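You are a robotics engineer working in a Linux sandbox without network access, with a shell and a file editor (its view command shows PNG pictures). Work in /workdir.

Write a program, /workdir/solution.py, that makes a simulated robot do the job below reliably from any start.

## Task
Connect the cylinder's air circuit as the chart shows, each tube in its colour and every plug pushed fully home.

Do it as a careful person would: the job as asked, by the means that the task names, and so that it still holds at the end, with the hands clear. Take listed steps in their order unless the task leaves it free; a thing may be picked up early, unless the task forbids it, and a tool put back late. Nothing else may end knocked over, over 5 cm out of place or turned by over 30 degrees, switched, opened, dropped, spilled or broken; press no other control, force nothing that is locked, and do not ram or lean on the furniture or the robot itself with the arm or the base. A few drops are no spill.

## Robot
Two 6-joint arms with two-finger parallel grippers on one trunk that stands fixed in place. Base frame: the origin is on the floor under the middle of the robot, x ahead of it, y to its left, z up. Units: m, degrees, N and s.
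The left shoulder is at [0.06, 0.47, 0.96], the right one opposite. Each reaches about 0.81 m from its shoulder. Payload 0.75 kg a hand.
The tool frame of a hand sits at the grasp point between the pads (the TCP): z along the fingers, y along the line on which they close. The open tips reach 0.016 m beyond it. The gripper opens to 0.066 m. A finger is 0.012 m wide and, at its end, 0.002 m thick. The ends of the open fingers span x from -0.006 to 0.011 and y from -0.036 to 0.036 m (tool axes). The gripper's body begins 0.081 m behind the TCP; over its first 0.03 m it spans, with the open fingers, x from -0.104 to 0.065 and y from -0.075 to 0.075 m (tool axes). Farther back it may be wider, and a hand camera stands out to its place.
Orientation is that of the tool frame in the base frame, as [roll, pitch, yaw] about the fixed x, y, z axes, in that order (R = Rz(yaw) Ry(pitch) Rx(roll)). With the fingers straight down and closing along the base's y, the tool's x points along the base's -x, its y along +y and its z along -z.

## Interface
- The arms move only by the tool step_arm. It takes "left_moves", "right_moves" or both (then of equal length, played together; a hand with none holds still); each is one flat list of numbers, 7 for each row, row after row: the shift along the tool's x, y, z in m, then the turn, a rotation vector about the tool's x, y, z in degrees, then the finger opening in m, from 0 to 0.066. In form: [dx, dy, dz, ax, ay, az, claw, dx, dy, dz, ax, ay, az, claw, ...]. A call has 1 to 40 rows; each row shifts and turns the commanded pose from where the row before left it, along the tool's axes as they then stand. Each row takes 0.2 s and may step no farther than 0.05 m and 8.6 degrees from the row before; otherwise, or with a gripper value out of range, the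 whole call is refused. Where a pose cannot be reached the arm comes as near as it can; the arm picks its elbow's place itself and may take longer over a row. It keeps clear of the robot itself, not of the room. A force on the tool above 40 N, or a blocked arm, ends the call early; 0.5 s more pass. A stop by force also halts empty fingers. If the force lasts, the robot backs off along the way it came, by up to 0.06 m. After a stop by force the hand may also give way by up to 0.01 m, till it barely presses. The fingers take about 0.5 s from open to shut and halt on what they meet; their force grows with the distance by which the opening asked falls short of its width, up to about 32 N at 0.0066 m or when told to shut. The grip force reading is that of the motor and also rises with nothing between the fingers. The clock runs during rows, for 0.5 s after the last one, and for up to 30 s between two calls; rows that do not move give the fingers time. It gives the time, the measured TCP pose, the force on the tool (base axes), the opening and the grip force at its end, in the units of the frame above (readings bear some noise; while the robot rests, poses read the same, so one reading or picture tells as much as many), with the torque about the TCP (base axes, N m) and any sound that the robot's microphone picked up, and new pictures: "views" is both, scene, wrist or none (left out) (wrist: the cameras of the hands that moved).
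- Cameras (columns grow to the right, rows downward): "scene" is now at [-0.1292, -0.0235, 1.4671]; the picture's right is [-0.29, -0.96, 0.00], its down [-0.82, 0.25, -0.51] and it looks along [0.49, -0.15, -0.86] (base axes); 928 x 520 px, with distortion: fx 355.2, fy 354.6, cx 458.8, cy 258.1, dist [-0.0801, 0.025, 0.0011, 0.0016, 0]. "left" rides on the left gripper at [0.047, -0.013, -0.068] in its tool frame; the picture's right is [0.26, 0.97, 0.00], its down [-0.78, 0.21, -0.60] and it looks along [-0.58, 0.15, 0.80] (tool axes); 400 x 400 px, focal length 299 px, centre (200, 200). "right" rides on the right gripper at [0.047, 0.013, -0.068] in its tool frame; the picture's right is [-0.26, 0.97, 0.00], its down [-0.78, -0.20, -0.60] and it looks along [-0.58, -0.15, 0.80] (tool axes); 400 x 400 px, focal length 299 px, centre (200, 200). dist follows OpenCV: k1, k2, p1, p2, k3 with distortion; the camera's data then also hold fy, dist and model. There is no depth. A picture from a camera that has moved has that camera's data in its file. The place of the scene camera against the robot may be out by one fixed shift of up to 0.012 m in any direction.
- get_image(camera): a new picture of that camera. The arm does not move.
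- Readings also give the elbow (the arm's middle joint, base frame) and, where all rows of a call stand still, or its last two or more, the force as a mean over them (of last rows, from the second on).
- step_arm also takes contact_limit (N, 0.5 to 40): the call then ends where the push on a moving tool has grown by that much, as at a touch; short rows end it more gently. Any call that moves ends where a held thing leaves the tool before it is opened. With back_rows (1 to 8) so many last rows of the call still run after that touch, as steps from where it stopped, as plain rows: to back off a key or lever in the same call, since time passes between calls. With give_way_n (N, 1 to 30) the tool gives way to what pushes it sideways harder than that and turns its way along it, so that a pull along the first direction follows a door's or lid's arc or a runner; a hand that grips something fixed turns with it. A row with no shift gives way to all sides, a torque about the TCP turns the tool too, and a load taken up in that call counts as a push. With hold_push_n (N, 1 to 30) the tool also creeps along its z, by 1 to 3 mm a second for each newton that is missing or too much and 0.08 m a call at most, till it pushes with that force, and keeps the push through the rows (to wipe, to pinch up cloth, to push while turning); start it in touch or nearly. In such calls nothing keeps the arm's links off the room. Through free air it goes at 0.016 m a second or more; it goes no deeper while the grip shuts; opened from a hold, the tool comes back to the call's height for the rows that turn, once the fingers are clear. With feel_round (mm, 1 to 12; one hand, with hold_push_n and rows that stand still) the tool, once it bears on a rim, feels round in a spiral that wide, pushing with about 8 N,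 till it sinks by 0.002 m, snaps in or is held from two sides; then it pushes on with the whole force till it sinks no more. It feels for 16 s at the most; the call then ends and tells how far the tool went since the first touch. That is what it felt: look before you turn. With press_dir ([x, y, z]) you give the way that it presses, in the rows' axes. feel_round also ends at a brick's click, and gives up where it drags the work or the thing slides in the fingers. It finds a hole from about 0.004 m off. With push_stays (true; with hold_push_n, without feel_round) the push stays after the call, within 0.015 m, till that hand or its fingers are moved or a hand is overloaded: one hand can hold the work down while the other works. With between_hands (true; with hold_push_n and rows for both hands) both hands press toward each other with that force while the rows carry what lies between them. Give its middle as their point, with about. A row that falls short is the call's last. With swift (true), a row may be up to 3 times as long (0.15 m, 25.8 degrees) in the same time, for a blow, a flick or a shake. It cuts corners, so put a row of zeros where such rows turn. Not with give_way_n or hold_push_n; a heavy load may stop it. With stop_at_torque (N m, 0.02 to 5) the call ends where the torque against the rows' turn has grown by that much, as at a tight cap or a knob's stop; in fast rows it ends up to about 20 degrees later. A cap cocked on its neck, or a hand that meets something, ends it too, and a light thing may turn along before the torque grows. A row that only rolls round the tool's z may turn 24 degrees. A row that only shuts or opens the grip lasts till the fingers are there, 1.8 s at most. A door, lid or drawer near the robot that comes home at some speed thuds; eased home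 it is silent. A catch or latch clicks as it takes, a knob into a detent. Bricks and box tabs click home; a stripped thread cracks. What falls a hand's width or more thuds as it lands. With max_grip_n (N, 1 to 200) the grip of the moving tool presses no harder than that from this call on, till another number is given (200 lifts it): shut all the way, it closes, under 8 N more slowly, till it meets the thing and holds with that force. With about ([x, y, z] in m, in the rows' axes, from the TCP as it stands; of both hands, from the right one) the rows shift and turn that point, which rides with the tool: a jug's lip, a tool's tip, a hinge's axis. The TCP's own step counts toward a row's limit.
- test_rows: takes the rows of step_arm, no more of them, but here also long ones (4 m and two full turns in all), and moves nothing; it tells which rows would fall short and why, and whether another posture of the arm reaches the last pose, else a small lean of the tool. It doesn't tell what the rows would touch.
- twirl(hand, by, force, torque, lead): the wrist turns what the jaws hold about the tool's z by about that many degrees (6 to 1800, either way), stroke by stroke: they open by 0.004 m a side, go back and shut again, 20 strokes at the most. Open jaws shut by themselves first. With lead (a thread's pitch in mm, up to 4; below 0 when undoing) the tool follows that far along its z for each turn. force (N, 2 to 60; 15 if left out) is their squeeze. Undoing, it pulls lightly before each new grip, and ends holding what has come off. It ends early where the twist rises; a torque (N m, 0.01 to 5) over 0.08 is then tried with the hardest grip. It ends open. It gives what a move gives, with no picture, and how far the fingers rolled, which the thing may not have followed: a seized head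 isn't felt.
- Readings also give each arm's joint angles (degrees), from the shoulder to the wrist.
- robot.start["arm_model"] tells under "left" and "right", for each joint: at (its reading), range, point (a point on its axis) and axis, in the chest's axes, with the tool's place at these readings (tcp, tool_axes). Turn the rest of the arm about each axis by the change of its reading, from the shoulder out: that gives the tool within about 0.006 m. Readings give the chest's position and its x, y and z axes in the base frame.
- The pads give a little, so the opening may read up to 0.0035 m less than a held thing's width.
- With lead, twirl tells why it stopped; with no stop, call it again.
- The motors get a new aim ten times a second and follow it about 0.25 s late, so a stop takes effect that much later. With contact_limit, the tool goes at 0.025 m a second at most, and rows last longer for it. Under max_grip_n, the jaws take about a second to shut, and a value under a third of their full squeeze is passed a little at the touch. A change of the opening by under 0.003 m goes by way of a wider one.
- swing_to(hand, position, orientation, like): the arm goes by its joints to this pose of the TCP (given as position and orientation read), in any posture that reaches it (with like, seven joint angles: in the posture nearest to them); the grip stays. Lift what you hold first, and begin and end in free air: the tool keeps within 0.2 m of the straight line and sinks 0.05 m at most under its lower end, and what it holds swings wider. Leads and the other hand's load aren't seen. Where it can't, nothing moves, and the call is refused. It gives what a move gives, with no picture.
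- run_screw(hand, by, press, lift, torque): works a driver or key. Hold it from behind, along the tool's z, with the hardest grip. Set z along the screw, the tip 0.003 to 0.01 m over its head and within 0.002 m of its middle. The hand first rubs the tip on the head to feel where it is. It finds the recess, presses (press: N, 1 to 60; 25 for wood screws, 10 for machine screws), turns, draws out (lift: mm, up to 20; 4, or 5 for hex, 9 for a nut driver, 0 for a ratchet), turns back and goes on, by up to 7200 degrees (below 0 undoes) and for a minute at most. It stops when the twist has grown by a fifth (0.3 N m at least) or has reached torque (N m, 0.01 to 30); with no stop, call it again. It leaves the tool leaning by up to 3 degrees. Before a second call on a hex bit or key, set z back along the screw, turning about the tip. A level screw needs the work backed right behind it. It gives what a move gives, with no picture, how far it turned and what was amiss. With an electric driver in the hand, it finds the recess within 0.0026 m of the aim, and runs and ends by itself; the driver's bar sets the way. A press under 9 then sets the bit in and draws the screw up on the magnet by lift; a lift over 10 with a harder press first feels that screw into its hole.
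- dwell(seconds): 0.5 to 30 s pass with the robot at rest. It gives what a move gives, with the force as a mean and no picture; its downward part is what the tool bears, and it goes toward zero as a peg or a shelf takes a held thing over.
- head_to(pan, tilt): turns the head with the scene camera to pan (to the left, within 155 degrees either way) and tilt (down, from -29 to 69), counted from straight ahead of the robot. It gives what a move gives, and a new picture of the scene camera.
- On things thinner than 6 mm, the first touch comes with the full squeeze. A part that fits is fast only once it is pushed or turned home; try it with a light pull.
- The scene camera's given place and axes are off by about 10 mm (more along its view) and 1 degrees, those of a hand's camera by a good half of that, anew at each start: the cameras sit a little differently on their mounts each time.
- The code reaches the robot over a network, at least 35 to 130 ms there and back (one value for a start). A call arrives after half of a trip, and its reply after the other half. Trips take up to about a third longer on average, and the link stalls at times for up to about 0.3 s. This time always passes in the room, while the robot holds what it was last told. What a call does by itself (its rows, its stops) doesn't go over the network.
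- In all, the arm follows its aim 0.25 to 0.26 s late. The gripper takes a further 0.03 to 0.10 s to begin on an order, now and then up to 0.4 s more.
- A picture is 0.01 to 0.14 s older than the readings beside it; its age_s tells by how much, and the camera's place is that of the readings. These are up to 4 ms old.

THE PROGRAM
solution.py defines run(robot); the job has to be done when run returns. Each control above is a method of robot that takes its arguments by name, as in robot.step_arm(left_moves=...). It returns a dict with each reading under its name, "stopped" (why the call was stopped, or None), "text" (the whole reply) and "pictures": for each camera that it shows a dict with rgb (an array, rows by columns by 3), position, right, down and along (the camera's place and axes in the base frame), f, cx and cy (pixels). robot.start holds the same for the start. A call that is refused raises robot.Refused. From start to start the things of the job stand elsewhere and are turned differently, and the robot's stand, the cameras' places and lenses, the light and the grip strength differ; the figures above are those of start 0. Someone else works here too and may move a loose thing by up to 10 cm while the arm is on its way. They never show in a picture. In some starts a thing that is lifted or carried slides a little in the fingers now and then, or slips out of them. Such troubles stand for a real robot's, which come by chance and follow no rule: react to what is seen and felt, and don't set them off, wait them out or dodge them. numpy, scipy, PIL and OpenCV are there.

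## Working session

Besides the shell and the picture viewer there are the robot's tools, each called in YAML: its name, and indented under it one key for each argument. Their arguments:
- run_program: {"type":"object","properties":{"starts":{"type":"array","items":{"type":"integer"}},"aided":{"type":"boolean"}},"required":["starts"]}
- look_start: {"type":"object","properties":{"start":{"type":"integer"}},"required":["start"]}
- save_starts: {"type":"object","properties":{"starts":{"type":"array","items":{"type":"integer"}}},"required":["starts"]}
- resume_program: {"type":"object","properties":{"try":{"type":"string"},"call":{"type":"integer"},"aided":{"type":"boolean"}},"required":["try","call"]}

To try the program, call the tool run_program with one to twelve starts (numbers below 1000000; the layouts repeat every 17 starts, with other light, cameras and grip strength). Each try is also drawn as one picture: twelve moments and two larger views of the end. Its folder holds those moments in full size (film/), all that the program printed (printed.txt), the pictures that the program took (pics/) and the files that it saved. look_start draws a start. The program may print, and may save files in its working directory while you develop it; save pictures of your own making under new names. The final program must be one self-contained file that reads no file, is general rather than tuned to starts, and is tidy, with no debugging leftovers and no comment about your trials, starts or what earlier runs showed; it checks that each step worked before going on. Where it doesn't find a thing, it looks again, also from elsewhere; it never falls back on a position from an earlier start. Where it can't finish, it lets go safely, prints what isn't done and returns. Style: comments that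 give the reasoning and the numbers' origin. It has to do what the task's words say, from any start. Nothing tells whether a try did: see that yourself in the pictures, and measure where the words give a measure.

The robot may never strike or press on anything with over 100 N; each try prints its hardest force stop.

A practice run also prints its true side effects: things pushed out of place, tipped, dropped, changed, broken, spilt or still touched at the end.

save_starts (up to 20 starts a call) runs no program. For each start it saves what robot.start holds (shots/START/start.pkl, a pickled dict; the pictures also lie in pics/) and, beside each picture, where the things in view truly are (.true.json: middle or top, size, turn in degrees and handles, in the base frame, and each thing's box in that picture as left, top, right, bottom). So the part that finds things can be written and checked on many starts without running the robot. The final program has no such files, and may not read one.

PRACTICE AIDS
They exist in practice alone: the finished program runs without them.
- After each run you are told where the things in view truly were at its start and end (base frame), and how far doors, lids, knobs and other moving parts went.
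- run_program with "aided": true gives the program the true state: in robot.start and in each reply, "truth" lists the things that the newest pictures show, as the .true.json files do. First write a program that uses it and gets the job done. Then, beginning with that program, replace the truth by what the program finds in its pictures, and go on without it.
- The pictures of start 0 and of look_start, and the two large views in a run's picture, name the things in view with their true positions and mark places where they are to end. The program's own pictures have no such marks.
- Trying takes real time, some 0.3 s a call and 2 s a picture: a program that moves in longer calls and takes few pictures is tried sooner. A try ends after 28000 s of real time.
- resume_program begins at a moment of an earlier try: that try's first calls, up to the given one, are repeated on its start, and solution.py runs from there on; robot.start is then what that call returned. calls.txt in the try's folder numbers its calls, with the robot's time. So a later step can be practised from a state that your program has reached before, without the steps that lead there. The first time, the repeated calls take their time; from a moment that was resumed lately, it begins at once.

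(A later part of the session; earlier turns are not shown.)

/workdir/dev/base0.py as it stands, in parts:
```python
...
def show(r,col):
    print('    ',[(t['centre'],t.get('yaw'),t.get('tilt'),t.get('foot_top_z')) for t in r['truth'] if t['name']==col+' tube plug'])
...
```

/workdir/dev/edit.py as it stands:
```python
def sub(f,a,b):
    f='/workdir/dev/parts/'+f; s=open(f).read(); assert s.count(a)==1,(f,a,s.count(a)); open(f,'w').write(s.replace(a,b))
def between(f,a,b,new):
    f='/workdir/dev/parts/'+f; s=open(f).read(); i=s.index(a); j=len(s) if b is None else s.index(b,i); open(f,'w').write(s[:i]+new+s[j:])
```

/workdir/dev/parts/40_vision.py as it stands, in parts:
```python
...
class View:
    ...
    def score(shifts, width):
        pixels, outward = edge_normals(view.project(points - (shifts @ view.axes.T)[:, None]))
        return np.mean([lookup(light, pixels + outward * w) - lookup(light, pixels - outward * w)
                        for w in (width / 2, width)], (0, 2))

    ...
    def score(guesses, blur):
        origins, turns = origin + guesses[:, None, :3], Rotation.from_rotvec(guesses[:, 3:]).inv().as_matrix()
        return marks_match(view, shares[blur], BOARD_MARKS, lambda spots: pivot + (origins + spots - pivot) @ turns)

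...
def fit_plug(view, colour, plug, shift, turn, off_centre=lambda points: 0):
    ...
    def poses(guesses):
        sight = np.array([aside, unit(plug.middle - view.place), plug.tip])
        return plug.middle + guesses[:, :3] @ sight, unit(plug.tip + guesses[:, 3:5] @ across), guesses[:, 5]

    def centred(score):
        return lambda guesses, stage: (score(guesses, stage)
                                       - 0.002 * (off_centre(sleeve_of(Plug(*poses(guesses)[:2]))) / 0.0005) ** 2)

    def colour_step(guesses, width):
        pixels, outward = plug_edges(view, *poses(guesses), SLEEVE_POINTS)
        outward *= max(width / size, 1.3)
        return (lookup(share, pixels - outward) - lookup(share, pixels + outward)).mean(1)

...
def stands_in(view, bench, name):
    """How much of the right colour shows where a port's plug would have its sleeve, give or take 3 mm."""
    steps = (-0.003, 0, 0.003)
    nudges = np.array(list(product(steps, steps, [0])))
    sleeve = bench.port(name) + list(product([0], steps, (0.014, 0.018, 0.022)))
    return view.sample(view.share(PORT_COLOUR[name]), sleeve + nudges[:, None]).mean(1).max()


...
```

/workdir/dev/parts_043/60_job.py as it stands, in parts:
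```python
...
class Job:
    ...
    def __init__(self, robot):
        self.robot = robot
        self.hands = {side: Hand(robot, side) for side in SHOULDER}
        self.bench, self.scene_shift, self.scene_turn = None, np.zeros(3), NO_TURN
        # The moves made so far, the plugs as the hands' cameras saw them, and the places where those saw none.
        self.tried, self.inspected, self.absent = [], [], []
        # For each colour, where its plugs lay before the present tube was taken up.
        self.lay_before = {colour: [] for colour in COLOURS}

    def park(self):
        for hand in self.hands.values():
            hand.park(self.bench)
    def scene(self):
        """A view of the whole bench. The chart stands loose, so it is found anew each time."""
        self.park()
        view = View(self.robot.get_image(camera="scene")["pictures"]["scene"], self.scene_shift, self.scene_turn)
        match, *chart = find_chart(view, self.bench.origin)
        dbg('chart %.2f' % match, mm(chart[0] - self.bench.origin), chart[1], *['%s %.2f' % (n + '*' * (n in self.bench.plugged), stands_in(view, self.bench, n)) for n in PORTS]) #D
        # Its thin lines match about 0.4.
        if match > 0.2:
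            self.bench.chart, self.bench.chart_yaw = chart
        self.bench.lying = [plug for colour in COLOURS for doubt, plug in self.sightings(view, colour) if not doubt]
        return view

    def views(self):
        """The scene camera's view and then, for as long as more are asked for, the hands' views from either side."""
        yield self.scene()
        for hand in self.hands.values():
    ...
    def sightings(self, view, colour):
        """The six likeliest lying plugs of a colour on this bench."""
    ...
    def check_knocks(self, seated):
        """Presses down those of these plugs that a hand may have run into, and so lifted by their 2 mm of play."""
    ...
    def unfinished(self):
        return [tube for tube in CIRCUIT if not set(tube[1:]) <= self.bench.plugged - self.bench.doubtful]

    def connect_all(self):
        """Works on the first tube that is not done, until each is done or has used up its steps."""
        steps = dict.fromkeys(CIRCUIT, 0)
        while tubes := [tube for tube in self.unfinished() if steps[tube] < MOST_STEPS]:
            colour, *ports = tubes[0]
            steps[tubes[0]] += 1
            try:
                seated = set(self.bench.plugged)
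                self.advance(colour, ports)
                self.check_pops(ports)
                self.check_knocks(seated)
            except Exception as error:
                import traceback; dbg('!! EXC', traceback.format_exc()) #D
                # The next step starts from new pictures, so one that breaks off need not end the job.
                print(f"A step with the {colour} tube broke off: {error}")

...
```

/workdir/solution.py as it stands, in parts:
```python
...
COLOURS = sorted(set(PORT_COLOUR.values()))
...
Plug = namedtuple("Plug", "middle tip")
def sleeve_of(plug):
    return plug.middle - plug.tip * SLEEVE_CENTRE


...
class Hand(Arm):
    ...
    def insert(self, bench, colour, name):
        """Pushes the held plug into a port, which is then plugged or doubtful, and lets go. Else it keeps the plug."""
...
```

```bash
cd /workdir/dev; cat > /tmp/e3.py <<'EOF'
import sys; sys.path.insert(0,'/workdir/dev')
from edit import *
between('40_vision.py','    def centred(score):','    def colour_step(guesses','''    def centred(score):
        def centred_score(guesses, stage):
            middles, tips, _ = poses(guesses)
            return score(guesses, stage) - 0.0015 * (off_centre(sleeve_of(Plug(middles, tips))) / 0.0005) ** 2

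        return centred_score

''')
sub('60_job.py','''        self.lay_before = {colour: [] for colour in COLOURS}
''','''        self.lay_before = {colour: [] for colour in COLOURS}
        # The ports in which a plug was heard to snap, but then did not show.
        self.questioned = set()
''')
sub('60_job.py','''        """A view of the whole bench. The chart stands loose, so it is found anew each time."""
''','''        """A view of the whole bench, in which the loose chart is found anew and the plugged ports are checked."""
''')
sub('60_job.py','''        self.bench.lying = [plug for colour in COLOURS for doubt, plug in self.sightings(view, colour) if not doubt]
''','''        self.bench.lying = [plug for colour in COLOURS for doubt, plug in self.sightings(view, colour) if not doubt]
        # Even behind a tube, a seated sleeve gives 0.3. A port that shows less is checked by hand, once.
        empty = {name for name in self.bench.plugged - self.questioned if stands_in(view, self.bench, name) < 0.25}
        self.questioned |= empty
        self.bench.doubtful |= empty
''')
sub('60_job.py','''                self.check_knocks(seated)
''','''                self.check_knocks(seated)
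                # The last plug has no next step whose picture would check it.
                if not self.unfinished():
                    self.scene()
''')
EOF
python3 /tmp/e3.py; ./build.sh; cd ..; awk 'length>120{print FILENAME": "FNR}' solution.py; grep -n "dbg\|#D" solution.py; python3 dev/names.py; wc -l solution.py; diff dev/final_034.py solution.py | head -250
```

```text
undefined set() unused {'run'}
2084 solution.py
159a160,161
>         # The poses in which the hand has run into something.
>         self.knocks = []
173a176,177
>         if any(reason in str(reply.get("stopped")) for reason in ("passed its limit", "blocked")):
>             self.knocks.append((self.place, self.axes))
437a442,444
>     def nearest_port(self, point):
>         return min(PORTS, key=lambda name: distance(self.port(name), point))
> 
1043c1050
< def fit_plug(view, colour, plug, shift, turn):
---
> def fit_plug(view, colour, plug, shift, turn, off_centre=lambda points: 0):
1046a1054,1055
>     A finger that hides part of a held sleeve makes it look thin, and so too far off. But the pads centre it to
>     0.5 mm, and `off_centre` tells how far points are from midway between them.
1055a1065,1071
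>     def centred(score):
>         def centred_score(guesses, stage):
>             middles, tips, _ = poses(guesses)
>             return score(guesses, stage) - 0.0015 * (off_centre(sleeve_of(Plug(middles, tips))) / 0.0005) ** 2
> 
>         return centred_score
> 
1068c1084
<     middles, tips, _ = poses(climb(colour_step, spread, [0.002] * 4 + [0.001] * 8, 0.003)[None])
---
>     middles, tips, _ = poses(climb(centred(colour_step), spread, [0.002] * 4 + [0.001] * 8, 0.003)[None])
1071c1087
<     best = climb(edge_strength, spread, [1.6] * 5 + [1.0] * 6 + [0.7] * 12, 0.0005, 1200)[None]
---
>     best = climb(centred(edge_strength), spread, [1.6] * 5 + [1.0] * 6 + [0.7] * 12, 0.0005, 1200)[None]
1364c1380
<             plug, match = fit_plug(view, colour, expected, shift, turn)
---
>             plug, match = fit_plug(view, colour, expected, shift, turn, lambda p: (p - self.place) @ axes[:, 1])
1579,1580c1595,1605
<     def move_tip(self, azimuth, target, dip):
<         """Brings the held plug's tip to a place close by, pointing straight down but for the hand's dip."""
---
>     def move_tip(self, bench, azimuth, target, dip):
>         """Brings the held plug's tip to a place close by, pointing straight down but for the hand's dip.
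> 
>         The joints turn as little as they can. With its wrist nearly straight, the hand may then swing round by
>         30 degrees; if it would so bear on a seated plug, it keeps its azimuth. False if that has no room either.
>         """
>         def has_room(joints):
>             place, axes, _ = forward(self.hand, joints)
>             # The top 0.012 m of a seated plug's outline are soft tube.
>             return bench.clearance(self.hand, place - self.offset, axes, self.opening, -0.003) > -0.012
> 
1583c1608,1615
<             return [self.nearby(target - rot_about(turn) @ self.to_tip(self.axes), turn)]
---
>             goal = self.nearby(target - rot_about(turn) @ self.to_tip(self.axes), turn)
>             if has_room(goal):
>                 return [goal]
>             axes = rot_about(turn) @ self.tilt.T @ self.axes
>             axes = self.tilt @ rot_z(azimuth - bearing(axes[:, 2])) @ axes
>             place = target - self.to_tip(axes)
>             goal = inverse(self.hand, place, axes, self.joints)
>             return self.path_to(place, goal, self.joints, 0.01) if goal is not None and has_room(goal) else None
1593c1625,1626
<         if match < LEAST_PORT:
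---
>         # If a tube hides the port, the fit may stray to its neighbour, which is as little as 42 mm away.
>         if match < LEAST_PORT or name not in (bench.nearest_port(port - self.offset), bench.nearest_port(port)):
1614c1647
<             if not (best and self.holds_well() and self.move_tip(azimuth, *closer)):
---
>             if not (best and self.holds_well() and self.move_tip(bench, azimuth, *closer)):
1617c1650
<             if best < least or not self.move_tip(azimuth, bench.port(name) + self.offset + UP * 0.006, 0):
---
>             if best < least or not self.move_tip(bench, azimuth, bench.port(name) + self.offset + UP * 0.006, 0):
1679,1680c1712,1713
<     def push_again(self, bench, colour, name, slant):
<         """Grips a doubtful plug where it stands. If it now snaps, or again cannot be drawn out, it is home."""
---
>     def take_seated(self, bench, name, slant):
>         """Grips the plug that stands in a port. False if there is none, or if the fingers miss it."""
1684,1685c1717,1720
<         if not self.take_upright(bench, colour, plug, azimuth, slant, ((0.035, 0.02), (0.01, 0.012))):
<             return
---
>         return self.take_upright(bench, PORT_COLOUR[name], plug, azimuth, slant, ((0.035, 0.02), (0.01, 0.012)))
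> 
>     def push_again(self, bench, name):
>         """Tries the gripped plug in its port. If it now snaps, or again cannot be drawn out, it is home."""
1690c1725,1733
<             self.insert(bench, colour, name)
---
>             self.insert(bench, PORT_COLOUR[name], name)
> 
>     def press_down(self):
>         """Pushes the gripped plug, which is latched already, down to its stop, and lets go."""
>         lever = self.to_tip(self.axes)
>         for force, sway in ((12, 0), (14, 9), (0, 0)):
>             self.bear(force, lever, sway)
>         self.resume()
>         self.let_go()
1717a1761,1762
>         # The ports in which a plug was heard to snap, but then did not show.
>         self.questioned = set()
1724c1769
<         """A view of the whole bench. The chart stands loose, so it is found anew each time."""
---
>         """A view of the whole bench, in which the loose chart is found anew and the plugged ports are checked."""
1731a1777,1780
>         # Even behind a tube, a seated sleeve gives 0.3. A port that shows less is checked by hand, once.
>         empty = {name for name in self.bench.plugged - self.questioned if stands_in(view, self.bench, name) < 0.25}
>         self.questioned |= empty
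>         self.bench.doubtful |= empty
1943,1944c1992,1993
<     def settle_doubt(self, colour, ports, name):
<         """Has the nearer hand try the plug that may stand in a port."""
---
>     def regrip(self, name):
>         """Has the nearer hand grip the plug that may stand in a port, which then counts as free. That hand, or None."""
1946d1994
<         bench.doubtful.discard(name)
1949,1953c1997,2008
<         if ways:
<             way = min(ways, key=lambda way: way.cost + 10 * distance(bench.port(name), SHOULDER[way.hand]))
<             self.park()
<             self.hands[way.hand].push_again(bench, colour, name, way.slant)
<             self.empty_hands(ports, ways)
---
>         if not ways:
>             return None
>         way = min(ways, key=lambda way: way.cost + 10 * distance(bench.port(name), SHOULDER[way.hand]))
>         self.park()
>         hand = self.hands[way.hand]
>         return hand if hand.take_seated(bench, name, way.slant) else None
> 
>     def settle_doubt(self, ports, name):
>         self.bench.doubtful.discard(name)
>         if hand := self.regrip(name):
>             hand.push_again(self.bench, name)
>             self.empty_hands(ports, plugging_ways(self.bench, name))
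1960c2015
<             self.settle_doubt(colour, ports, doubted[0])
---
>             self.settle_doubt(ports, doubted[0])
1977a2033,2045
>     def check_knocks(self, seated):
>         """Presses down those of these plugs that a hand may have run into, and so lifted by their 2 mm of play."""
>         bench, points = self.bench, []
>         for hand in self.hands.values():
>             points += [place + hand_points(hand.hand, GRASP_OPENING) @ axes.T for place, axes in hand.knocks]
>             hand.knocks = []
>         for name in sorted(seated & bench.plugged - bench.doubtful) if points else ():
>             # The hand's points lie up to 0.03 m apart, and a plug has its own width.
>             if np.linalg.norm(np.vstack(points) - sleeve_of(bench.seated(name)), axis=1).min() < 0.025:
>                 if hand := self.regrip(name):
>                     hand.press_down()
>                 bench.plugged.add(name)
> 
1987a2056
>                 seated = set(self.bench.plugged)
1989a2059,2062
>                 self.check_knocks(seated)
>                 # The last plug has no next step whose picture would check it.
>                 if not self.unfinished():
>                     self.scene()
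```

```bash
cd /workdir; cp solution.py dev/final_045.py; cp -r dev/parts dev/parts_045
```

```text
(no output)
```

run_program:
  starts: [154,161,162,163,164,165,166,167,168,169,170,171]

```text
start 154: the program ran to its end; ended at 877 s after 484 calls; force stops 0; side effects: none; picture: runs/045_start154/film.png
truly, at the start (base frame, m): blue air tube middle [0.417, 0.315, 0.743]; blue tube plug middle [0.346, 0.229, 0.746], turned -26.0 degrees; blue tube plug middle [0.392, 0.206, 0.746], turned -26.0 degrees; blue air tube middle [0.665, -0.395, 0.743]; blue tube plug middle [0.656, -0.283, 0.746], turned -9.0 degrees; blue tube plug middle [0.707, -0.291, 0.746], turned -9.0 degrees; yellow air tube middle [0.574, -0.367, 0.743]; yellow tube plug middle [0.494, -0.289, 0.746], turned 32.0 degrees; yellow tube plug middle [0.538, -0.261, 0.746], turned 32.0 degrees; red air tube middle [0.662, 0.317, 0.743]; red tube plug middle [0.605, 0.22, 0.746], turned -17.0 degrees; red tube plug middle [0.655, 0.205, 0.746], turned -17.0 degrees; red air tube middle [0.511, 0.361, 0.743]; red tube plug middle [0.497, 0.249, 0.746], turned 6.0 degrees; red tube plug middle [0.549, 0.255, 0.746], turned 6.0 degrees
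truly, at the end (base frame, m): blue air tube middle [0.537, 0.105, 0.804]; blue tube plug middle [0.446, 0.09, 0.799], turned 107.0 degrees; blue tube plug middle [0.531, 0.071, 0.799], turned 146.0 degrees; blue air tube middle [0.489, -0.075, 0.833]; blue tube plug middle [0.455, -0.138, 0.799], turned 57.0 degrees; blue tube plug middle [0.446, 0.04, 0.799], turned 33.0 degrees; yellow air tube middle [0.525, -0.024, 0.805]; yellow tube plug middle [0.481, -0.074, 0.799], turned 93.0 degrees; yellow tube plug middle [0.531, 0.028, 0.799], turned 84.0 degrees; red air tube middle [0.596, -0.059, 0.808]; red tube plug middle [0.621, -0.005, 0.799], turned -174.0 degrees; red tube plug middle [0.507, -0.116, 0.799], turned 174.0 degrees; red air tube middle [0.572, -0.153, 0.797]; red tube plug middle [0.507, -0.162, 0.799], turned -96.0 degrees; red tube plug middle [0.621, -0.125, 0.799], turned 62.0 degrees

start 161: the program ran to its end; ended at 1081 s after 533 calls; force stops 0; side effects: none; picture: runs/045_start161/film.png
truly, at the start (base frame, m): blue air tube middle [0.341, 0.418, 0.743]; blue tube plug middle [0.303, 0.312, 0.746], turned -6.0 degrees; blue tube plug middle [0.355, 0.307, 0.746], turned -6.0 degrees; blue air tube middle [0.458, -0.356, 0.743]; blue tube plug middle [0.474, -0.245, 0.746], turned -22.0 degrees; blue tube plug middle [0.522, -0.264, 0.746], turned -22.0 degrees; yellow air tube middle [0.376, -0.33, 0.743]; yellow tube plug middle [0.346, -0.222, 0.746], turned 2.0 degrees; yellow tube plug middle [0.398, -0.22, 0.746], turned 2.0 degrees; red air tube middle [0.615, 0.333, 0.743]; red tube plug middle [0.556, 0.242, 0.746], turned -24.0 degrees; red tube plug middle [0.603, 0.221, 0.746], turned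 -24.0 degrees; red air tube middle [0.476, 0.375, 0.743]; red tube plug middle [0.425, 0.275, 0.746], turned -14.0 degrees; red tube plug middle [0.475, 0.263, 0.746], turned -14.0 degrees; circuit chart middle [0.741, 0.111, 0.873], turned -91.0 degrees
truly, at the end (base frame, m): blue air tube middle [0.409, 0.18, 0.801]; blue tube plug middle [0.431, 0.12, 0.8], turned 178.0 degrees; blue tube plug middle [0.346, 0.14, 0.799], turned -60.0 degrees; blue air tube middle [0.39, -0.03, 0.839]; blue tube plug middle [0.346, 0.09, 0.799], turned 151.0 degrees; blue tube plug middle [0.355, -0.088, 0.799], turned 86.0 degrees; yellow air tube middle [0.415, -0.032, 0.829]; yellow tube plug middle [0.381, -0.024, 0.8], turned 73.0 degrees; yellow tube plug middle [0.431, 0.078, 0.799], turned 14.0 degrees; red air tube middle [0.451, 0.01, 0.8]; red tube plug middle [0.521, 0.045, 0.799], turned -174.0 degrees; red tube plug middle [0.407, -0.066, 0.799], turned 112.0 degrees; red air tube middle [0.454, -0.092, 0.797]; red tube plug middle [0.407, -0.112, 0.799], turned -85.0 degrees; red tube plug middle [0.521, -0.075, 0.799], turned 84.0 degrees

start 162: the program ran to its end; ended at 837 s after 429 calls; force stops 0; side effects: none; picture: runs/045_start162/film.png
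truly, at the start (base frame, m): blue air tube middle [0.275, 0.32, 0.743]; blue tube plug middle [0.243, 0.213, 0.746], turned -3.0 degrees; blue tube plug middle [0.295, 0.21, 0.746], turned -3.0 degrees; blue air tube middle [0.544, -0.396, 0.743]; blue tube plug middle [0.515, -0.287, 0.746], turned 2.0 degrees; blue tube plug middle [0.567, -0.286, 0.746], turned 2.0 degrees; yellow air tube middle [0.4, -0.36, 0.743]; yellow tube plug middle [0.369, -0.253, 0.746], turned 2.0 degrees; yellow tube plug middle [0.421, -0.251, 0.746], turned 2.0 degrees; red air tube middle [0.601, 0.324, 0.743]; red tube plug middle [0.543, 0.228, 0.746], turned -18.0 degrees; red tube plug middle [0.592, 0.212, 0.746], turned -18.0 degrees; red air tube middle [0.432, 0.355, 0.743]; red tube plug middle [0.417, 0.244, 0.746], turned 6.0 degrees; red tube plug middle [0.469, 0.249, 0.746], turned 6.0 degrees
truly, at the end (base frame, m): blue air tube middle [0.431, 0.11, 0.804]; blue tube plug middle [0.346, 0.09, 0.8], turned 78.0 degrees; blue tube plug middle [0.431, 0.07, 0.799], turned 129.0 degrees; blue air tube middle [0.359, -0.077, 0.808]; blue tube plug middle [0.346, 0.04, 0.799], turned 170.0 degrees; blue tube plug middle [0.355, -0.138, 0.799], turned 96.0 degrees; yellow air tube middle [0.413, -0.06, 0.826]; yellow tube plug middle [0.381, -0.074, 0.799], turned 97.0 degrees; yellow tube plug middle [0.431, 0.028, 0.799], turned 21.0 degrees; red air tube middle [0.495, -0.062, 0.809]; red tube plug middle [0.521, -0.005, 0.799], turned 170.0 degrees; red tube plug middle [0.407, -0.116, 0.799], turned 135.0 degrees; red air tube middle [0.458, -0.135, 0.797]; red tube plug middle [0.407, -0.162, 0.799], turned -89.0 degrees; red tube plug middle [0.521, -0.125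, 0.799], turned 81.0 degrees

start 163: the program ran to its end; ended at 893 s after 476 calls; force stops 0; side effects: none; picture: runs/045_start163/film.png
truly, at the start (base frame, m): blue air tube middle [0.463, 0.429, 0.743]; blue tube plug middle [0.394, 0.341, 0.746], turned -25.0 degrees; blue tube plug middle [0.441, 0.319, 0.746], turned -25.0 degrees; blue air tube middle [0.61, -0.325, 0.743]; blue tube plug middle [0.582, -0.216, 0.746], turned 1.0 degrees; blue tube plug middle [0.634, -0.215, 0.746], turned 1.0 degrees; yellow air tube middle [0.503, -0.306, 0.743]; yellow tube plug middle [0.457, -0.204, 0.746], turned 11.0 degrees; yellow tube plug middle [0.508, -0.195, 0.746], turned 11.0 degrees; red air tube middle [0.703, 0.443, 0.743]; red tube plug middle [0.632, 0.356, 0.746], turned -26.0 degrees; red tube plug middle [0.678, 0.333, 0.746], turned -26.0 degrees; red air tube middle [0.547, 0.441, 0.743]; red tube plug middle [0.521, 0.332, 0.746], turned 0.0 degrees; red tube plug middle [0.573, 0.332, 0.746], turned 0.0 degrees
truly, at the end (base frame, m): blue air tube middle [0.533, 0.214, 0.803]; blue tube plug middle [0.531, 0.17, 0.799], turned 168.0 degrees; blue tube plug middle [0.446, 0.19, 0.799], turned -118.0 degrees; blue air tube middle [0.484, 0.024, 0.826]; blue tube plug middle [0.455, -0.038, 0.799], turned 95.0 degrees; blue tube plug middle [0.446, 0.139, 0.799], turned 19.0 degrees; yellow air tube middle [0.49, 0.097, 0.802]; yellow tube plug middle [0.481, 0.026, 0.799], turned -33.0 degrees; yellow tube plug middle [0.531, 0.128, 0.799], turned -169.0 degrees; red air tube middle [0.592, 0.043, 0.814]; red tube plug middle [0.621, 0.095, 0.799], turned -171.0 degrees; red tube plug middle [0.507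, -0.016, 0.799], turned 158.0 degrees; red air tube middle [0.563, -0.047, 0.799]; red tube plug middle [0.507, -0.062, 0.799], turned -89.0 degrees; red tube plug middle [0.621, -0.025, 0.799], turned 43.0 degrees

start 164: the program ran to its end; ended at 874 s after 421 calls; force stops 0; side effects: none; picture: runs/045_start164/film.png
truly, at the start (base frame, m): blue air tube middle [0.279, 0.415, 0.743]; blue tube plug middle [0.317, 0.31, 0.746], turned 33.0 degrees; blue tube plug middle [0.361, 0.339, 0.746], turned 33.0 degrees; blue air tube middle [0.666, -0.287, 0.743]; blue tube plug middle [0.615, -0.187, 0.746], turned 14.0 degrees; blue tube plug middle [0.665, -0.175, 0.746], turned 14.0 degrees; yellow air tube middle [0.345, -0.307, 0.743]; yellow tube plug middle [0.345, -0.195, 0.746], turned -13.0 degrees; yellow tube plug middle [0.396, -0.207, 0.746], turned -13.0 degrees; red air tube middle [0.61, 0.424, 0.743]; red tube plug middle [0.567, 0.321, 0.746], turned -9.0 degrees; red tube plug middle [0.619, 0.312, 0.746], turned -9.0 degrees; red air tube middle [0.495, 0.434, 0.743]; red tube plug middle [0.458, 0.328, 0.746], turned -6.0 degrees; red tube plug middle [0.51, 0.323, 0.746], turned -6.0 degrees
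truly, at the end (base frame, m): blue air tube middle [0.476, 0.217, 0.799]; blue tube plug middle [0.481, 0.17, 0.799], turned 147.0 degrees; blue tube plug middle [0.396, 0.19, 0.799], turned -120.0 degrees; blue air tube middle [0.429, 0.024, 0.841]; blue tube plug middle [0.405, -0.038, 0.8], turned 61.0 degrees; blue tube plug middle [0.396, 0.14, 0.799], turned 33.0 degrees; yellow air tube middle [0.488, 0.044, 0.83]; yellow tube plug middle [0.431, 0.026, 0.799], turned 91.0 degrees; yellow tube plug middle [0.481, 0.128, 0.799], turned 8.0 degrees; red air tube middle [0.546, 0.044, 0.811]; red tube plug middle [0.571, 0.095, 0.799], turned 179.0 degrees; red tube plug middle [0.458, -0.016, 0.799], turned 145.0 degrees; red air tube middle [0.545, -0.082, 0.801]; red tube plug middle [0.571, -0.025, 0.799], turned 76.0 degrees; red tube plug middle [0.457, -0.062, 0.799], turned 94.0 degrees

start 165: the program ran to its end; ended at 829 s after 429 calls; force stops 0; side effects: none; picture: runs/045_start165/film.png
truly, at the start (base frame, m): blue air tube middle [0.267, 0.315, 0.743]; blue tube plug middle [0.292, 0.206, 0.746], turned 27.0 degrees; blue tube plug middle [0.339, 0.229, 0.746], turned 27.0 degrees; blue air tube middle [0.455, -0.368, 0.743]; blue tube plug middle [0.472, -0.257, 0.746], turned -22.0 degrees; blue tube plug middle [0.52, -0.276, 0.746], turned -22.0 degrees; yellow air tube middle [0.263, -0.383, 0.743]; yellow tube plug middle [0.271, -0.271, 0.746], turned -17.0 degrees; yellow tube plug middle [0.32, -0.287, 0.746], turned -17.0 degrees; red air tube middle [0.528, 0.34, 0.743]; red tube plug middle [0.488, 0.236, 0.746], turned -8.0 degrees; red tube plug middle [0.54, 0.229, 0.746], turned -8.0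 degrees; red air tube middle [0.421, 0.312, 0.743]; red tube plug middle [0.395, 0.203, 0.746], turned 0.0 degrees; red tube plug middle [0.447, 0.203, 0.746], turned 0.0 degrees
truly, at the end (base frame, m): blue air tube middle [0.426, 0.12, 0.806]; blue tube plug middle [0.346, 0.09, 0.799], turned 84.0 degrees; blue tube plug middle [0.431, 0.07, 0.799], turned 168.0 degrees; blue air tube middle [0.385, -0.073, 0.828]; blue tube plug middle [0.355, -0.138, 0.799], turned 89.0 degrees; blue tube plug middle [0.346, 0.04, 0.799], turned 27.0 degrees; yellow air tube middle [0.454, -0.036, 0.815]; yellow tube plug middle [0.431, 0.028, 0.799], turned 100.0 degrees; yellow tube plug middle [0.381, -0.074, 0.799], turned 92.0 degrees; red air tube middle [0.484, -0.025, 0.8]; red tube plug middle [0.407, -0.115, 0.799], turned 138.0 degrees; red tube plug middle [0.521, -0.005, 0.799], turned 147.0 degrees; red air tube middle [0.453, -0.143, 0.797]; red tube plug middle [0.407, -0.162, 0.8], turned -92.0 degrees; red tube plug middle [0.521, -0.125, 0.799], turned 78.0 degrees

start 166: the program ran to its end; ended at 868 s after 447 calls; force stops 0; side effects: none; picture: runs/045_start166/film.png
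truly, at the start (base frame, m): blue air tube middle [0.397, 0.308, 0.743]; blue tube plug middle [0.377, 0.199, 0.746], turned 2.0 degrees; blue tube plug middle [0.428, 0.201, 0.746], turned 5.0 degrees; blue air tube middle [0.594, -0.437, 0.743]; blue tube plug middle [0.609, -0.326, 0.746], turned -21.0 degrees; blue tube plug middle [0.658, -0.345, 0.746], turned -21.0 degrees; yellow air tube middle [0.404, -0.419, 0.743]; yellow tube plug middle [0.413, -0.308, 0.746], turned -18.0 degrees; yellow tube plug middle [0.463, -0.324, 0.746], turned -18.0 degrees; red air tube middle [0.563, 0.292, 0.743]; red tube plug middle [0.602, 0.187, 0.746], turned 34.0 degrees; red tube plug middle [0.645, 0.216, 0.746], turned 34.0 degrees; red air tube middle [0.476, 0.253, 0.743]; red tube plug middle [0.485, 0.141, 0.746], turned 16.0 degrees; red tube plug middle [0.534, 0.157, 0.746], turned 19.0 degrees
truly, at the end (base frame, m): blue air tube middle [0.534, 0.063, 0.805]; blue tube plug middle [0.446, 0.04, 0.799], turned 116.0 degrees; blue tube plug middle [0.531, 0.02, 0.799], turned 138.0 degrees; blue air tube middle [0.487, -0.127, 0.838]; blue tube plug middle [0.455, -0.188, 0.799], turned 71.0 degrees; blue tube plug middle [0.446, -0.01, 0.799], turned 27.0 degrees; yellow air tube middle [0.522, -0.099, 0.842]; yellow tube plug middle [0.481, -0.124, 0.799], turned 86.0 degrees; yellow tube plug middle [0.531, -0.022, 0.799], turned 20.0 degrees; red air tube middle [0.595, -0.131, 0.82]; red tube plug middle [0.507, -0.166, 0.8], turned 69.0 degrees; red tube plug middle [0.621, -0.055, 0.799], turned 115.0 degrees; red air tube middle [0.567, -0.15, 0.805]; red tube plug middle [0.507, -0.212, 0.799], turned -102.0 degrees; red tube plug middle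 [0.621, -0.175, 0.799], turned 58.0 degrees

start 167: the program ran to its end; ended at 783 s after 402 calls; force stops 0; side effects: none; picture: runs/045_start167/film.png
truly, at the start (base frame, m): blue air tube middle [0.317, 0.313, 0.743]; blue tube plug middle [0.331, 0.202, 0.746], turned 21.0 degrees; blue tube plug middle [0.38, 0.221, 0.746], turned 21.0 degrees; blue air tube middle [0.596, -0.419, 0.743]; blue tube plug middle [0.517, -0.339, 0.746], turned 31.0 degrees; blue tube plug middle [0.561, -0.312, 0.746], turned 31.0 degrees; yellow air tube middle [0.353, -0.387, 0.743]; yellow tube plug middle [0.312, -0.283, 0.746], turned 8.0 degrees; yellow tube plug middle [0.363, -0.276, 0.746], turned 8.0 degrees; red air tube middle [0.57, 0.318, 0.743]; red tube plug middle [0.544, 0.209, 0.746], turned 0.0 degrees; red tube plug middle [0.596, 0.208, 0.746], turned 0.0 degrees; red air tube middle [0.492, 0.328, 0.743]; red tube plug middle [0.448, 0.225, 0.746], turned -10.0 degrees; red tube plug middle [0.499, 0.216, 0.746], turned -10.0 degrees
truly, at the end (base frame, m): blue air tube middle [0.473, 0.113, 0.801]; blue tube plug middle [0.481, 0.07, 0.799], turned 142.0 degrees; blue tube plug middle [0.396, 0.091, 0.799], turned -156.0 degrees; blue air tube middle [0.435, -0.079, 0.831]; blue tube plug middle [0.405, -0.138, 0.799], turned 78.0 degrees; blue tube plug middle [0.397, 0.04, 0.799], turned 43.0 degrees; yellow air tube middle [0.469, -0.047, 0.835]; yellow tube plug middle [0.431, -0.074, 0.799], turned 94.0 degrees; yellow tube plug middle [0.481, 0.028, 0.799], turned 25.0 degrees; red air tube middle [0.543, -0.066, 0.812]; red tube plug middle [0.571, -0.005, 0.799], turned 166.0 degrees; red tube plug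 middle [0.457, -0.116, 0.799], turned 135.0 degrees; red air tube middle [0.525, -0.148, 0.798]; red tube plug middle [0.457, -0.162, 0.799], turned -93.0 degrees; red tube plug middle [0.571, -0.125, 0.799], turned 31.0 degrees

start 168: the program ran to its end; ended at 860 s after 425 calls; force stops 0; side effects: none; picture: runs/045_start168/film.png
truly, at the start (base frame, m): blue air tube middle [0.339, 0.264, 0.743]; blue tube plug middle [0.28, 0.169, 0.746], turned -19.0 degrees; blue tube plug middle [0.329, 0.152, 0.746], turned -19.0 degrees; blue air tube middle [0.592, -0.423, 0.743]; blue tube plug middle [0.525, -0.333, 0.746], turned 23.0 degrees; blue tube plug middle [0.573, -0.313, 0.746], turned 23.0 degrees; yellow air tube middle [0.385, -0.431, 0.743]; yellow tube plug middle [0.328, -0.334, 0.746], turned 17.0 degrees; yellow tube plug middle [0.378, -0.319, 0.746], turned 17.0 degrees; red air tube middle [0.511, 0.304, 0.743]; red tube plug middle [0.49, 0.194, 0.746], turned 3.0 degrees; red tube plug middle [0.542, 0.196, 0.746], turned 3.0 degrees; red air tube middle [0.421, 0.3, 0.743]; red tube plug middle [0.387, 0.194, 0.746], turned -5.0 degrees; red tube plug middle [0.439, 0.189, 0.746], turned -5.0 degrees; circuit chart middle [0.694, 0.007, 0.873], turned -84.0 degrees
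truly, at the end (base frame, m): blue air tube middle [0.432, 0.06, 0.802]; blue tube plug middle [0.431, 0.02, 0.799], turned 153.0 degrees; blue tube plug middle [0.346, 0.04, 0.799], turned -148.0 degrees; blue air tube middle [0.364, -0.115, 0.832]; blue tube plug middle [0.346, -0.01, 0.799], turned 143.0 degrees; blue tube plug middle [0.355, -0.187, 0.8], turned 72.0 degrees; yellow air tube middle [0.418, -0.1, 0.808]; yellow tube plug middle [0.381, -0.124, 0.799], turned 75.0 degrees; yellow tube plug middle [0.431, -0.022, 0.799], turned 61.0 degrees; red air tube middle [0.453, -0.064, 0.818]; red tube plug middle [0.521, -0.055, 0.799], turned 140.0 degrees; red tube plug middle [0.407, -0.166, 0.799], turned 125.0 degrees; red air tube middle [0.488, -0.24, 0.806]; red tube plug middle [0.521, -0.175, 0.8], turned 73.0 degrees; red tube plug middle [0.407, -0.212, 0.799], turned 81.0 degrees

start 169: the program ran to its end; ended at 808 s after 382 calls; force stops 0; side effects: none; picture: runs/045_start169/film.png
truly, at the start (base frame, m): blue air tube middle [0.339, 0.461, 0.743]; blue tube plug middle [0.299, 0.357, 0.746], turned -8.0 degrees; blue tube plug middle [0.35, 0.35, 0.746], turned -8.0 degrees; blue air tube middle [0.521, -0.22, 0.743]; blue tube plug middle [0.506, -0.109, 0.746], turned -5.0 degrees; blue tube plug middle [0.557, -0.114, 0.746], turned -5.0 degrees; yellow air tube middle [0.41, -0.214, 0.743]; yellow tube plug middle [0.353, -0.117, 0.746], turned 17.0 degrees; yellow tube plug middle [0.403, -0.102, 0.746], turned 17.0 degrees; red air tube middle [0.534, 0.514, 0.743]; red tube plug middle [0.487, 0.413, 0.746], turned -12.0 degrees; red tube plug middle [0.538, 0.402, 0.746], turned -12.0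 degrees; red air tube middle [0.411, 0.514, 0.743]; red tube plug middle [0.39, 0.404, 0.746], turned 2.0 degrees; red tube plug middle [0.442, 0.406, 0.746], turned 2.0 degrees; circuit chart middle [0.71, 0.208, 0.873], turned -83.0 degrees
truly, at the end (base frame, m): blue air tube middle [0.415, 0.269, 0.796]; blue tube plug middle [0.431, 0.22, 0.799], turned 171.0 degrees; blue tube plug middle [0.346, 0.24, 0.799], turned -126.0 degrees; blue air tube middle [0.388, 0.077, 0.82]; blue tube plug middle [0.355, 0.012, 0.799], turned 92.0 degrees; blue tube plug middle [0.346, 0.19, 0.799], turned 41.0 degrees; yellow air tube middle [0.369, 0.121, 0.805]; yellow tube plug middle [0.381, 0.076, 0.799], turned 84.0 degrees; yellow tube plug middle [0.431, 0.178, 0.799], turned 81.0 degrees; red air tube middle [0.449, 0.107, 0.804]; red tube plug middle [0.521, 0.145, 0.799], turned -172.0 degrees; red tube plug middle [0.406, 0.034, 0.799], turned 172.0 degrees; red air tube middle [0.477, 0.014, 0.805]; red tube plug middle [0.521, 0.025, 0.799], turned 158.0 degrees; red tube plug middle [0.407, -0.012, 0.799], turned 81.0 degrees

start 170: the program ran to its end; ended at 881 s after 436 calls; force stops 0; side effects: none; picture: runs/045_start170/film.png
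truly, at the start (base frame, m): blue air tube middle [0.377, 0.332, 0.743]; blue tube plug middle [0.369, 0.221, 0.746], turned 9.0 degrees; blue tube plug middle [0.421, 0.229, 0.746], turned 9.0 degrees; blue air tube middle [0.67, -0.38, 0.743]; blue tube plug middle [0.611, -0.284, 0.746], turned 18.0 degrees; blue tube plug middle [0.661, -0.268, 0.746], turned 18.0 degrees; yellow air tube middle [0.446, -0.365, 0.743]; yellow tube plug middle [0.44, -0.253, 0.746], turned -10.0 degrees; yellow tube plug middle [0.491, -0.262, 0.746], turned -10.0 degrees; red air tube middle [0.687, 0.344, 0.743]; red tube plug middle [0.65, 0.238, 0.746], turned -6.0 degrees; red tube plug middle [0.701, 0.232, 0.746], turned -6.0 degrees; red air tube middle [0.535, 0.359, 0.743]; red tube plug middle [0.503, 0.252, 0.746], turned -4.0 degrees; red tube plug middle [0.555, 0.249, 0.746], turned -4.0 degrees
truly, at the end (base frame, m): blue air tube middle [0.532, 0.111, 0.805]; blue tube plug middle [0.446, 0.09, 0.8], turned 93.0 degrees; blue tube plug middle [0.531, 0.07, 0.799], turned 147.0 degrees; blue air tube middle [0.48, -0.073, 0.826]; blue tube plug middle [0.455, -0.138, 0.799], turned 50.0 degrees; blue tube plug middle [0.446, 0.04, 0.799], turned 72.0 degrees; yellow air tube middle [0.49, -0.062, 0.813]; yellow tube plug middle [0.531, 0.028, 0.799], turned 80.0 degrees; yellow tube plug middle [0.481, -0.074, 0.799], turned 69.0 degrees; red air tube middle [0.584, -0.06, 0.805]; red tube plug middle [0.621, -0.005, 0.799], turned -176.0 degrees; red tube plug middle [0.507, -0.116, 0.8], turned 149.0 degrees; red air tube middle [0.555, -0.133, 0.8]; red tube plug middle [0.507, -0.162, 0.799], turned -71.0 degrees; red tube plug middle [0.621, -0.124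, 0.799], turned 68.0 degrees

start 171: the program ran to its end; ended at 801 s after 407 calls; force stops 0; side effects: none; picture: runs/045_start171/film.png
truly, at the start (base frame, m): blue air tube middle [0.417, 0.315, 0.743]; blue tube plug middle [0.346, 0.229, 0.746], turned -26.0 degrees; blue tube plug middle [0.392, 0.206, 0.746], turned -26.0 degrees; blue air tube middle [0.665, -0.395, 0.743]; blue tube plug middle [0.656, -0.283, 0.746], turned -9.0 degrees; blue tube plug middle [0.707, -0.291, 0.746], turned -9.0 degrees; yellow air tube middle [0.574, -0.368, 0.743]; yellow tube plug middle [0.494, -0.289, 0.746], turned 32.0 degrees; yellow tube plug middle [0.538, -0.262, 0.746], turned 32.0 degrees; red air tube middle [0.662, 0.316, 0.743]; red tube plug middle [0.605, 0.22, 0.746], turned -17.0 degrees; red tube plug middle [0.655, 0.204, 0.746], turned -17.0 degrees; red air tube middle [0.511, 0.36, 0.743]; red tube plug middle [0.497, 0.249, 0.746], turned 6.0 degrees; red tube plug middle [0.549, 0.255, 0.746], turned 6.0 degrees
truly, at the end (base frame, m): blue air tube middle [0.532, 0.111, 0.804]; blue tube plug middle [0.531, 0.07, 0.799], turned 144.0 degrees; blue tube plug middle [0.446, 0.09, 0.8], turned -144.0 degrees; blue air tube middle [0.485, -0.075, 0.831]; blue tube plug middle [0.455, -0.138, 0.799], turned 60.0 degrees; blue tube plug middle [0.446, 0.04, 0.8], turned 25.0 degrees; yellow air tube middle [0.519, -0.023, 0.805]; yellow tube plug middle [0.481, -0.074, 0.799], turned 91.0 degrees; yellow tube plug middle [0.531, 0.028, 0.799], turned 73.0 degrees; red air tube middle [0.583, -0.056, 0.804]; red tube plug middle [0.621, -0.005, 0.8], turned 155.0 degrees; red tube plug middle [0.507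, -0.116, 0.799], turned 169.0 degrees; red air tube middle [0.569, -0.157, 0.797]; red tube plug middle [0.507, -0.162, 0.799], turned -69.0 degrees; red tube plug middle [0.621, -0.125, 0.799], turned 20.0 degrees
```

```bash
cd /workdir; ls runs/045_start161; head -5 runs/045_start161/calls.txt; sed -n 100,130p runs/045_start161/calls.txt | cut -c1-200; for d in runs/045_*; do echo $d printed: $(cat $d/printed.txt | wc -c) scene: $(ls $d/pics/*scene.png | wc -l) feel: $(grep -c feel_round $d/calls.txt) stop: $(grep -ci "left the tool\|limit\|blocked" $d/calls.txt) snap: $(grep -c snap $d/calls.txt); done
```

```text
calls.txt
film
film.png
pics
printed.txt
solution.py
1 3.0 s swing_to
2 3.7 s step_arm
3 6.0 s swing_to
4 6.7 s step_arm
5 8.0 s head_to
100 201.7 s step_arm
101 202.4 s step_arm
102 202.5 s get_image
103 209.2 s step_arm
104 209.3 s get_image
105 211.2 s step_arm
106 211.2 s get_image
107 213.0 s step_arm
108 213.1 s get_image
109 214.7 s step_arm
110 215.5 s step_arm
111 216.3 s step_arm
112 217.1 s step_arm
113 217.9 s step_arm
114 220.8 s step_arm
115 221.5 s step_arm
116 222.3 s step_arm
117 225.9 s step_arm
118 226.7 s step_arm
119 228.1 s step_arm
120 229.3 s step_arm
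121 234.9 s step_arm
122 235.7 s swing_to
123 236.9 s step_arm
124 237.0 s get_image
125 250.0 s step_arm
126 250.1 s get_image
127 253.7 s step_arm
128 253.7 s get_image
129 257.0 s step_arm
130 257.8 s step_arm
runs/045_start154 printed: 0 scene: 14 feel: 0 stop: 0 snap: 0
runs/045_start161 printed: 0 scene: 15 feel: 0 stop: 0 snap: 0
runs/045_start162 printed: 0 scene: 13 feel: 0 stop: 0 snap: 0
runs/045_start163 printed: 0 scene: 13 feel: 0 stop: 0 snap: 0
runs/045_start164 printed: 0 scene: 13 feel: 0 stop: 0 snap: 0
runs/045_start165 printed: 0 scene: 13 feel: 0 stop: 0 snap: 0
runs/045_start166 printed: 0 scene: 13 feel: 0 stop: 0 snap: 0
runs/045_start167 printed: 0 scene: 13 feel: 0 stop: 0 snap: 0
runs/045_start168 printed: 0 scene: 14 feel: 0 stop: 0 snap: 0
runs/045_start169 printed: 0 scene: 13 feel: 0 stop: 0 snap: 0
runs/045_start170 printed: 0 scene: 13 feel: 0 stop: 0 snap: 0
runs/045_start171 printed: 0 scene: 13 feel: 0 stop: 0 snap: 0
```

View /workdir/runs/045_start161/film.png

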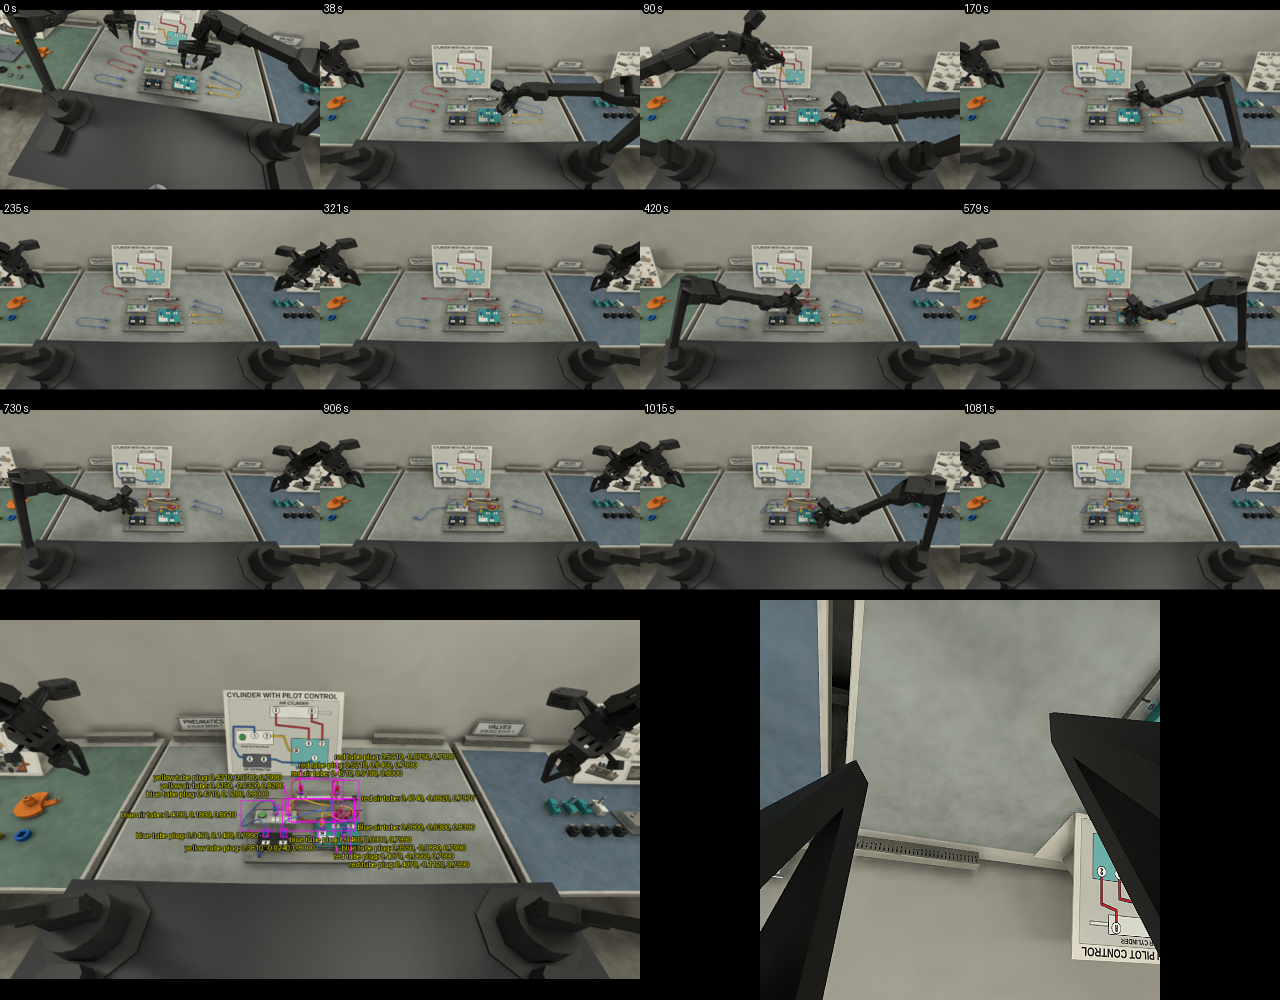

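```bash
cd /workdir; python3 - <<'EOF'
import cv2,glob,os,numpy as np
rows=[]
for s in (154,161,168):
    fs=sorted(glob.glob('runs/045_start%d/pics/*_scene.png'%s),key=lambda f:int(os.path.basename(f).split('_')[0]))[2:]
    print(s,[os.path.basename(f)[:3] for f in fs])
    ims=[]
    for f in fs:
        im=cv2.imread(f)[150:330,280:660].copy(); cv2.putText(im,'%d %s'%(s,os.path.basename(f)[:3]),(3,14),0,0.5,(0,255,255),1); ims.append(im)
    ims+=[np.zeros_like(ims[0])]*(15-len(ims))
    rows+=[np.hstack(ims[i:i+5]) for i in (0,5,10)]
cv2.imwrite('/tmp/m.png',np.vstack(rows))
ims=[]
for d in sorted(glob.glob('runs/045_*')):
    f=sorted(glob.glob(d+'/pics/*_scene.png'),key=lambda f:int(os.path.basename(f).split('_')[0]))[-1]
    im=cv2.resize(cv2.imread(f)[90:330,350:590],None,fx=2,fy=2,interpolation=cv2.INTER_CUBIC); cv2.putText(im,d[-3:],(3,18),0,0.7,(0,255,255),2); ims.append(im)
cv2.imwrite('/tmp/m2.png',np.vstack([np.hstack(ims[i:i+4]) for i in (0,4,8)]))
EOF
```

```text
154 ['041', '116', '149', '192', '263', '295', '336', '387', '424', '456', '494', '528']
161 ['040', '110', '147', '189', '254', '292', '331', '366', '416', '486', '518', '548', '577']
168 ['041', '137', '192', '199', '235', '268', '303', '334', '371', '404', '435', '468']
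```

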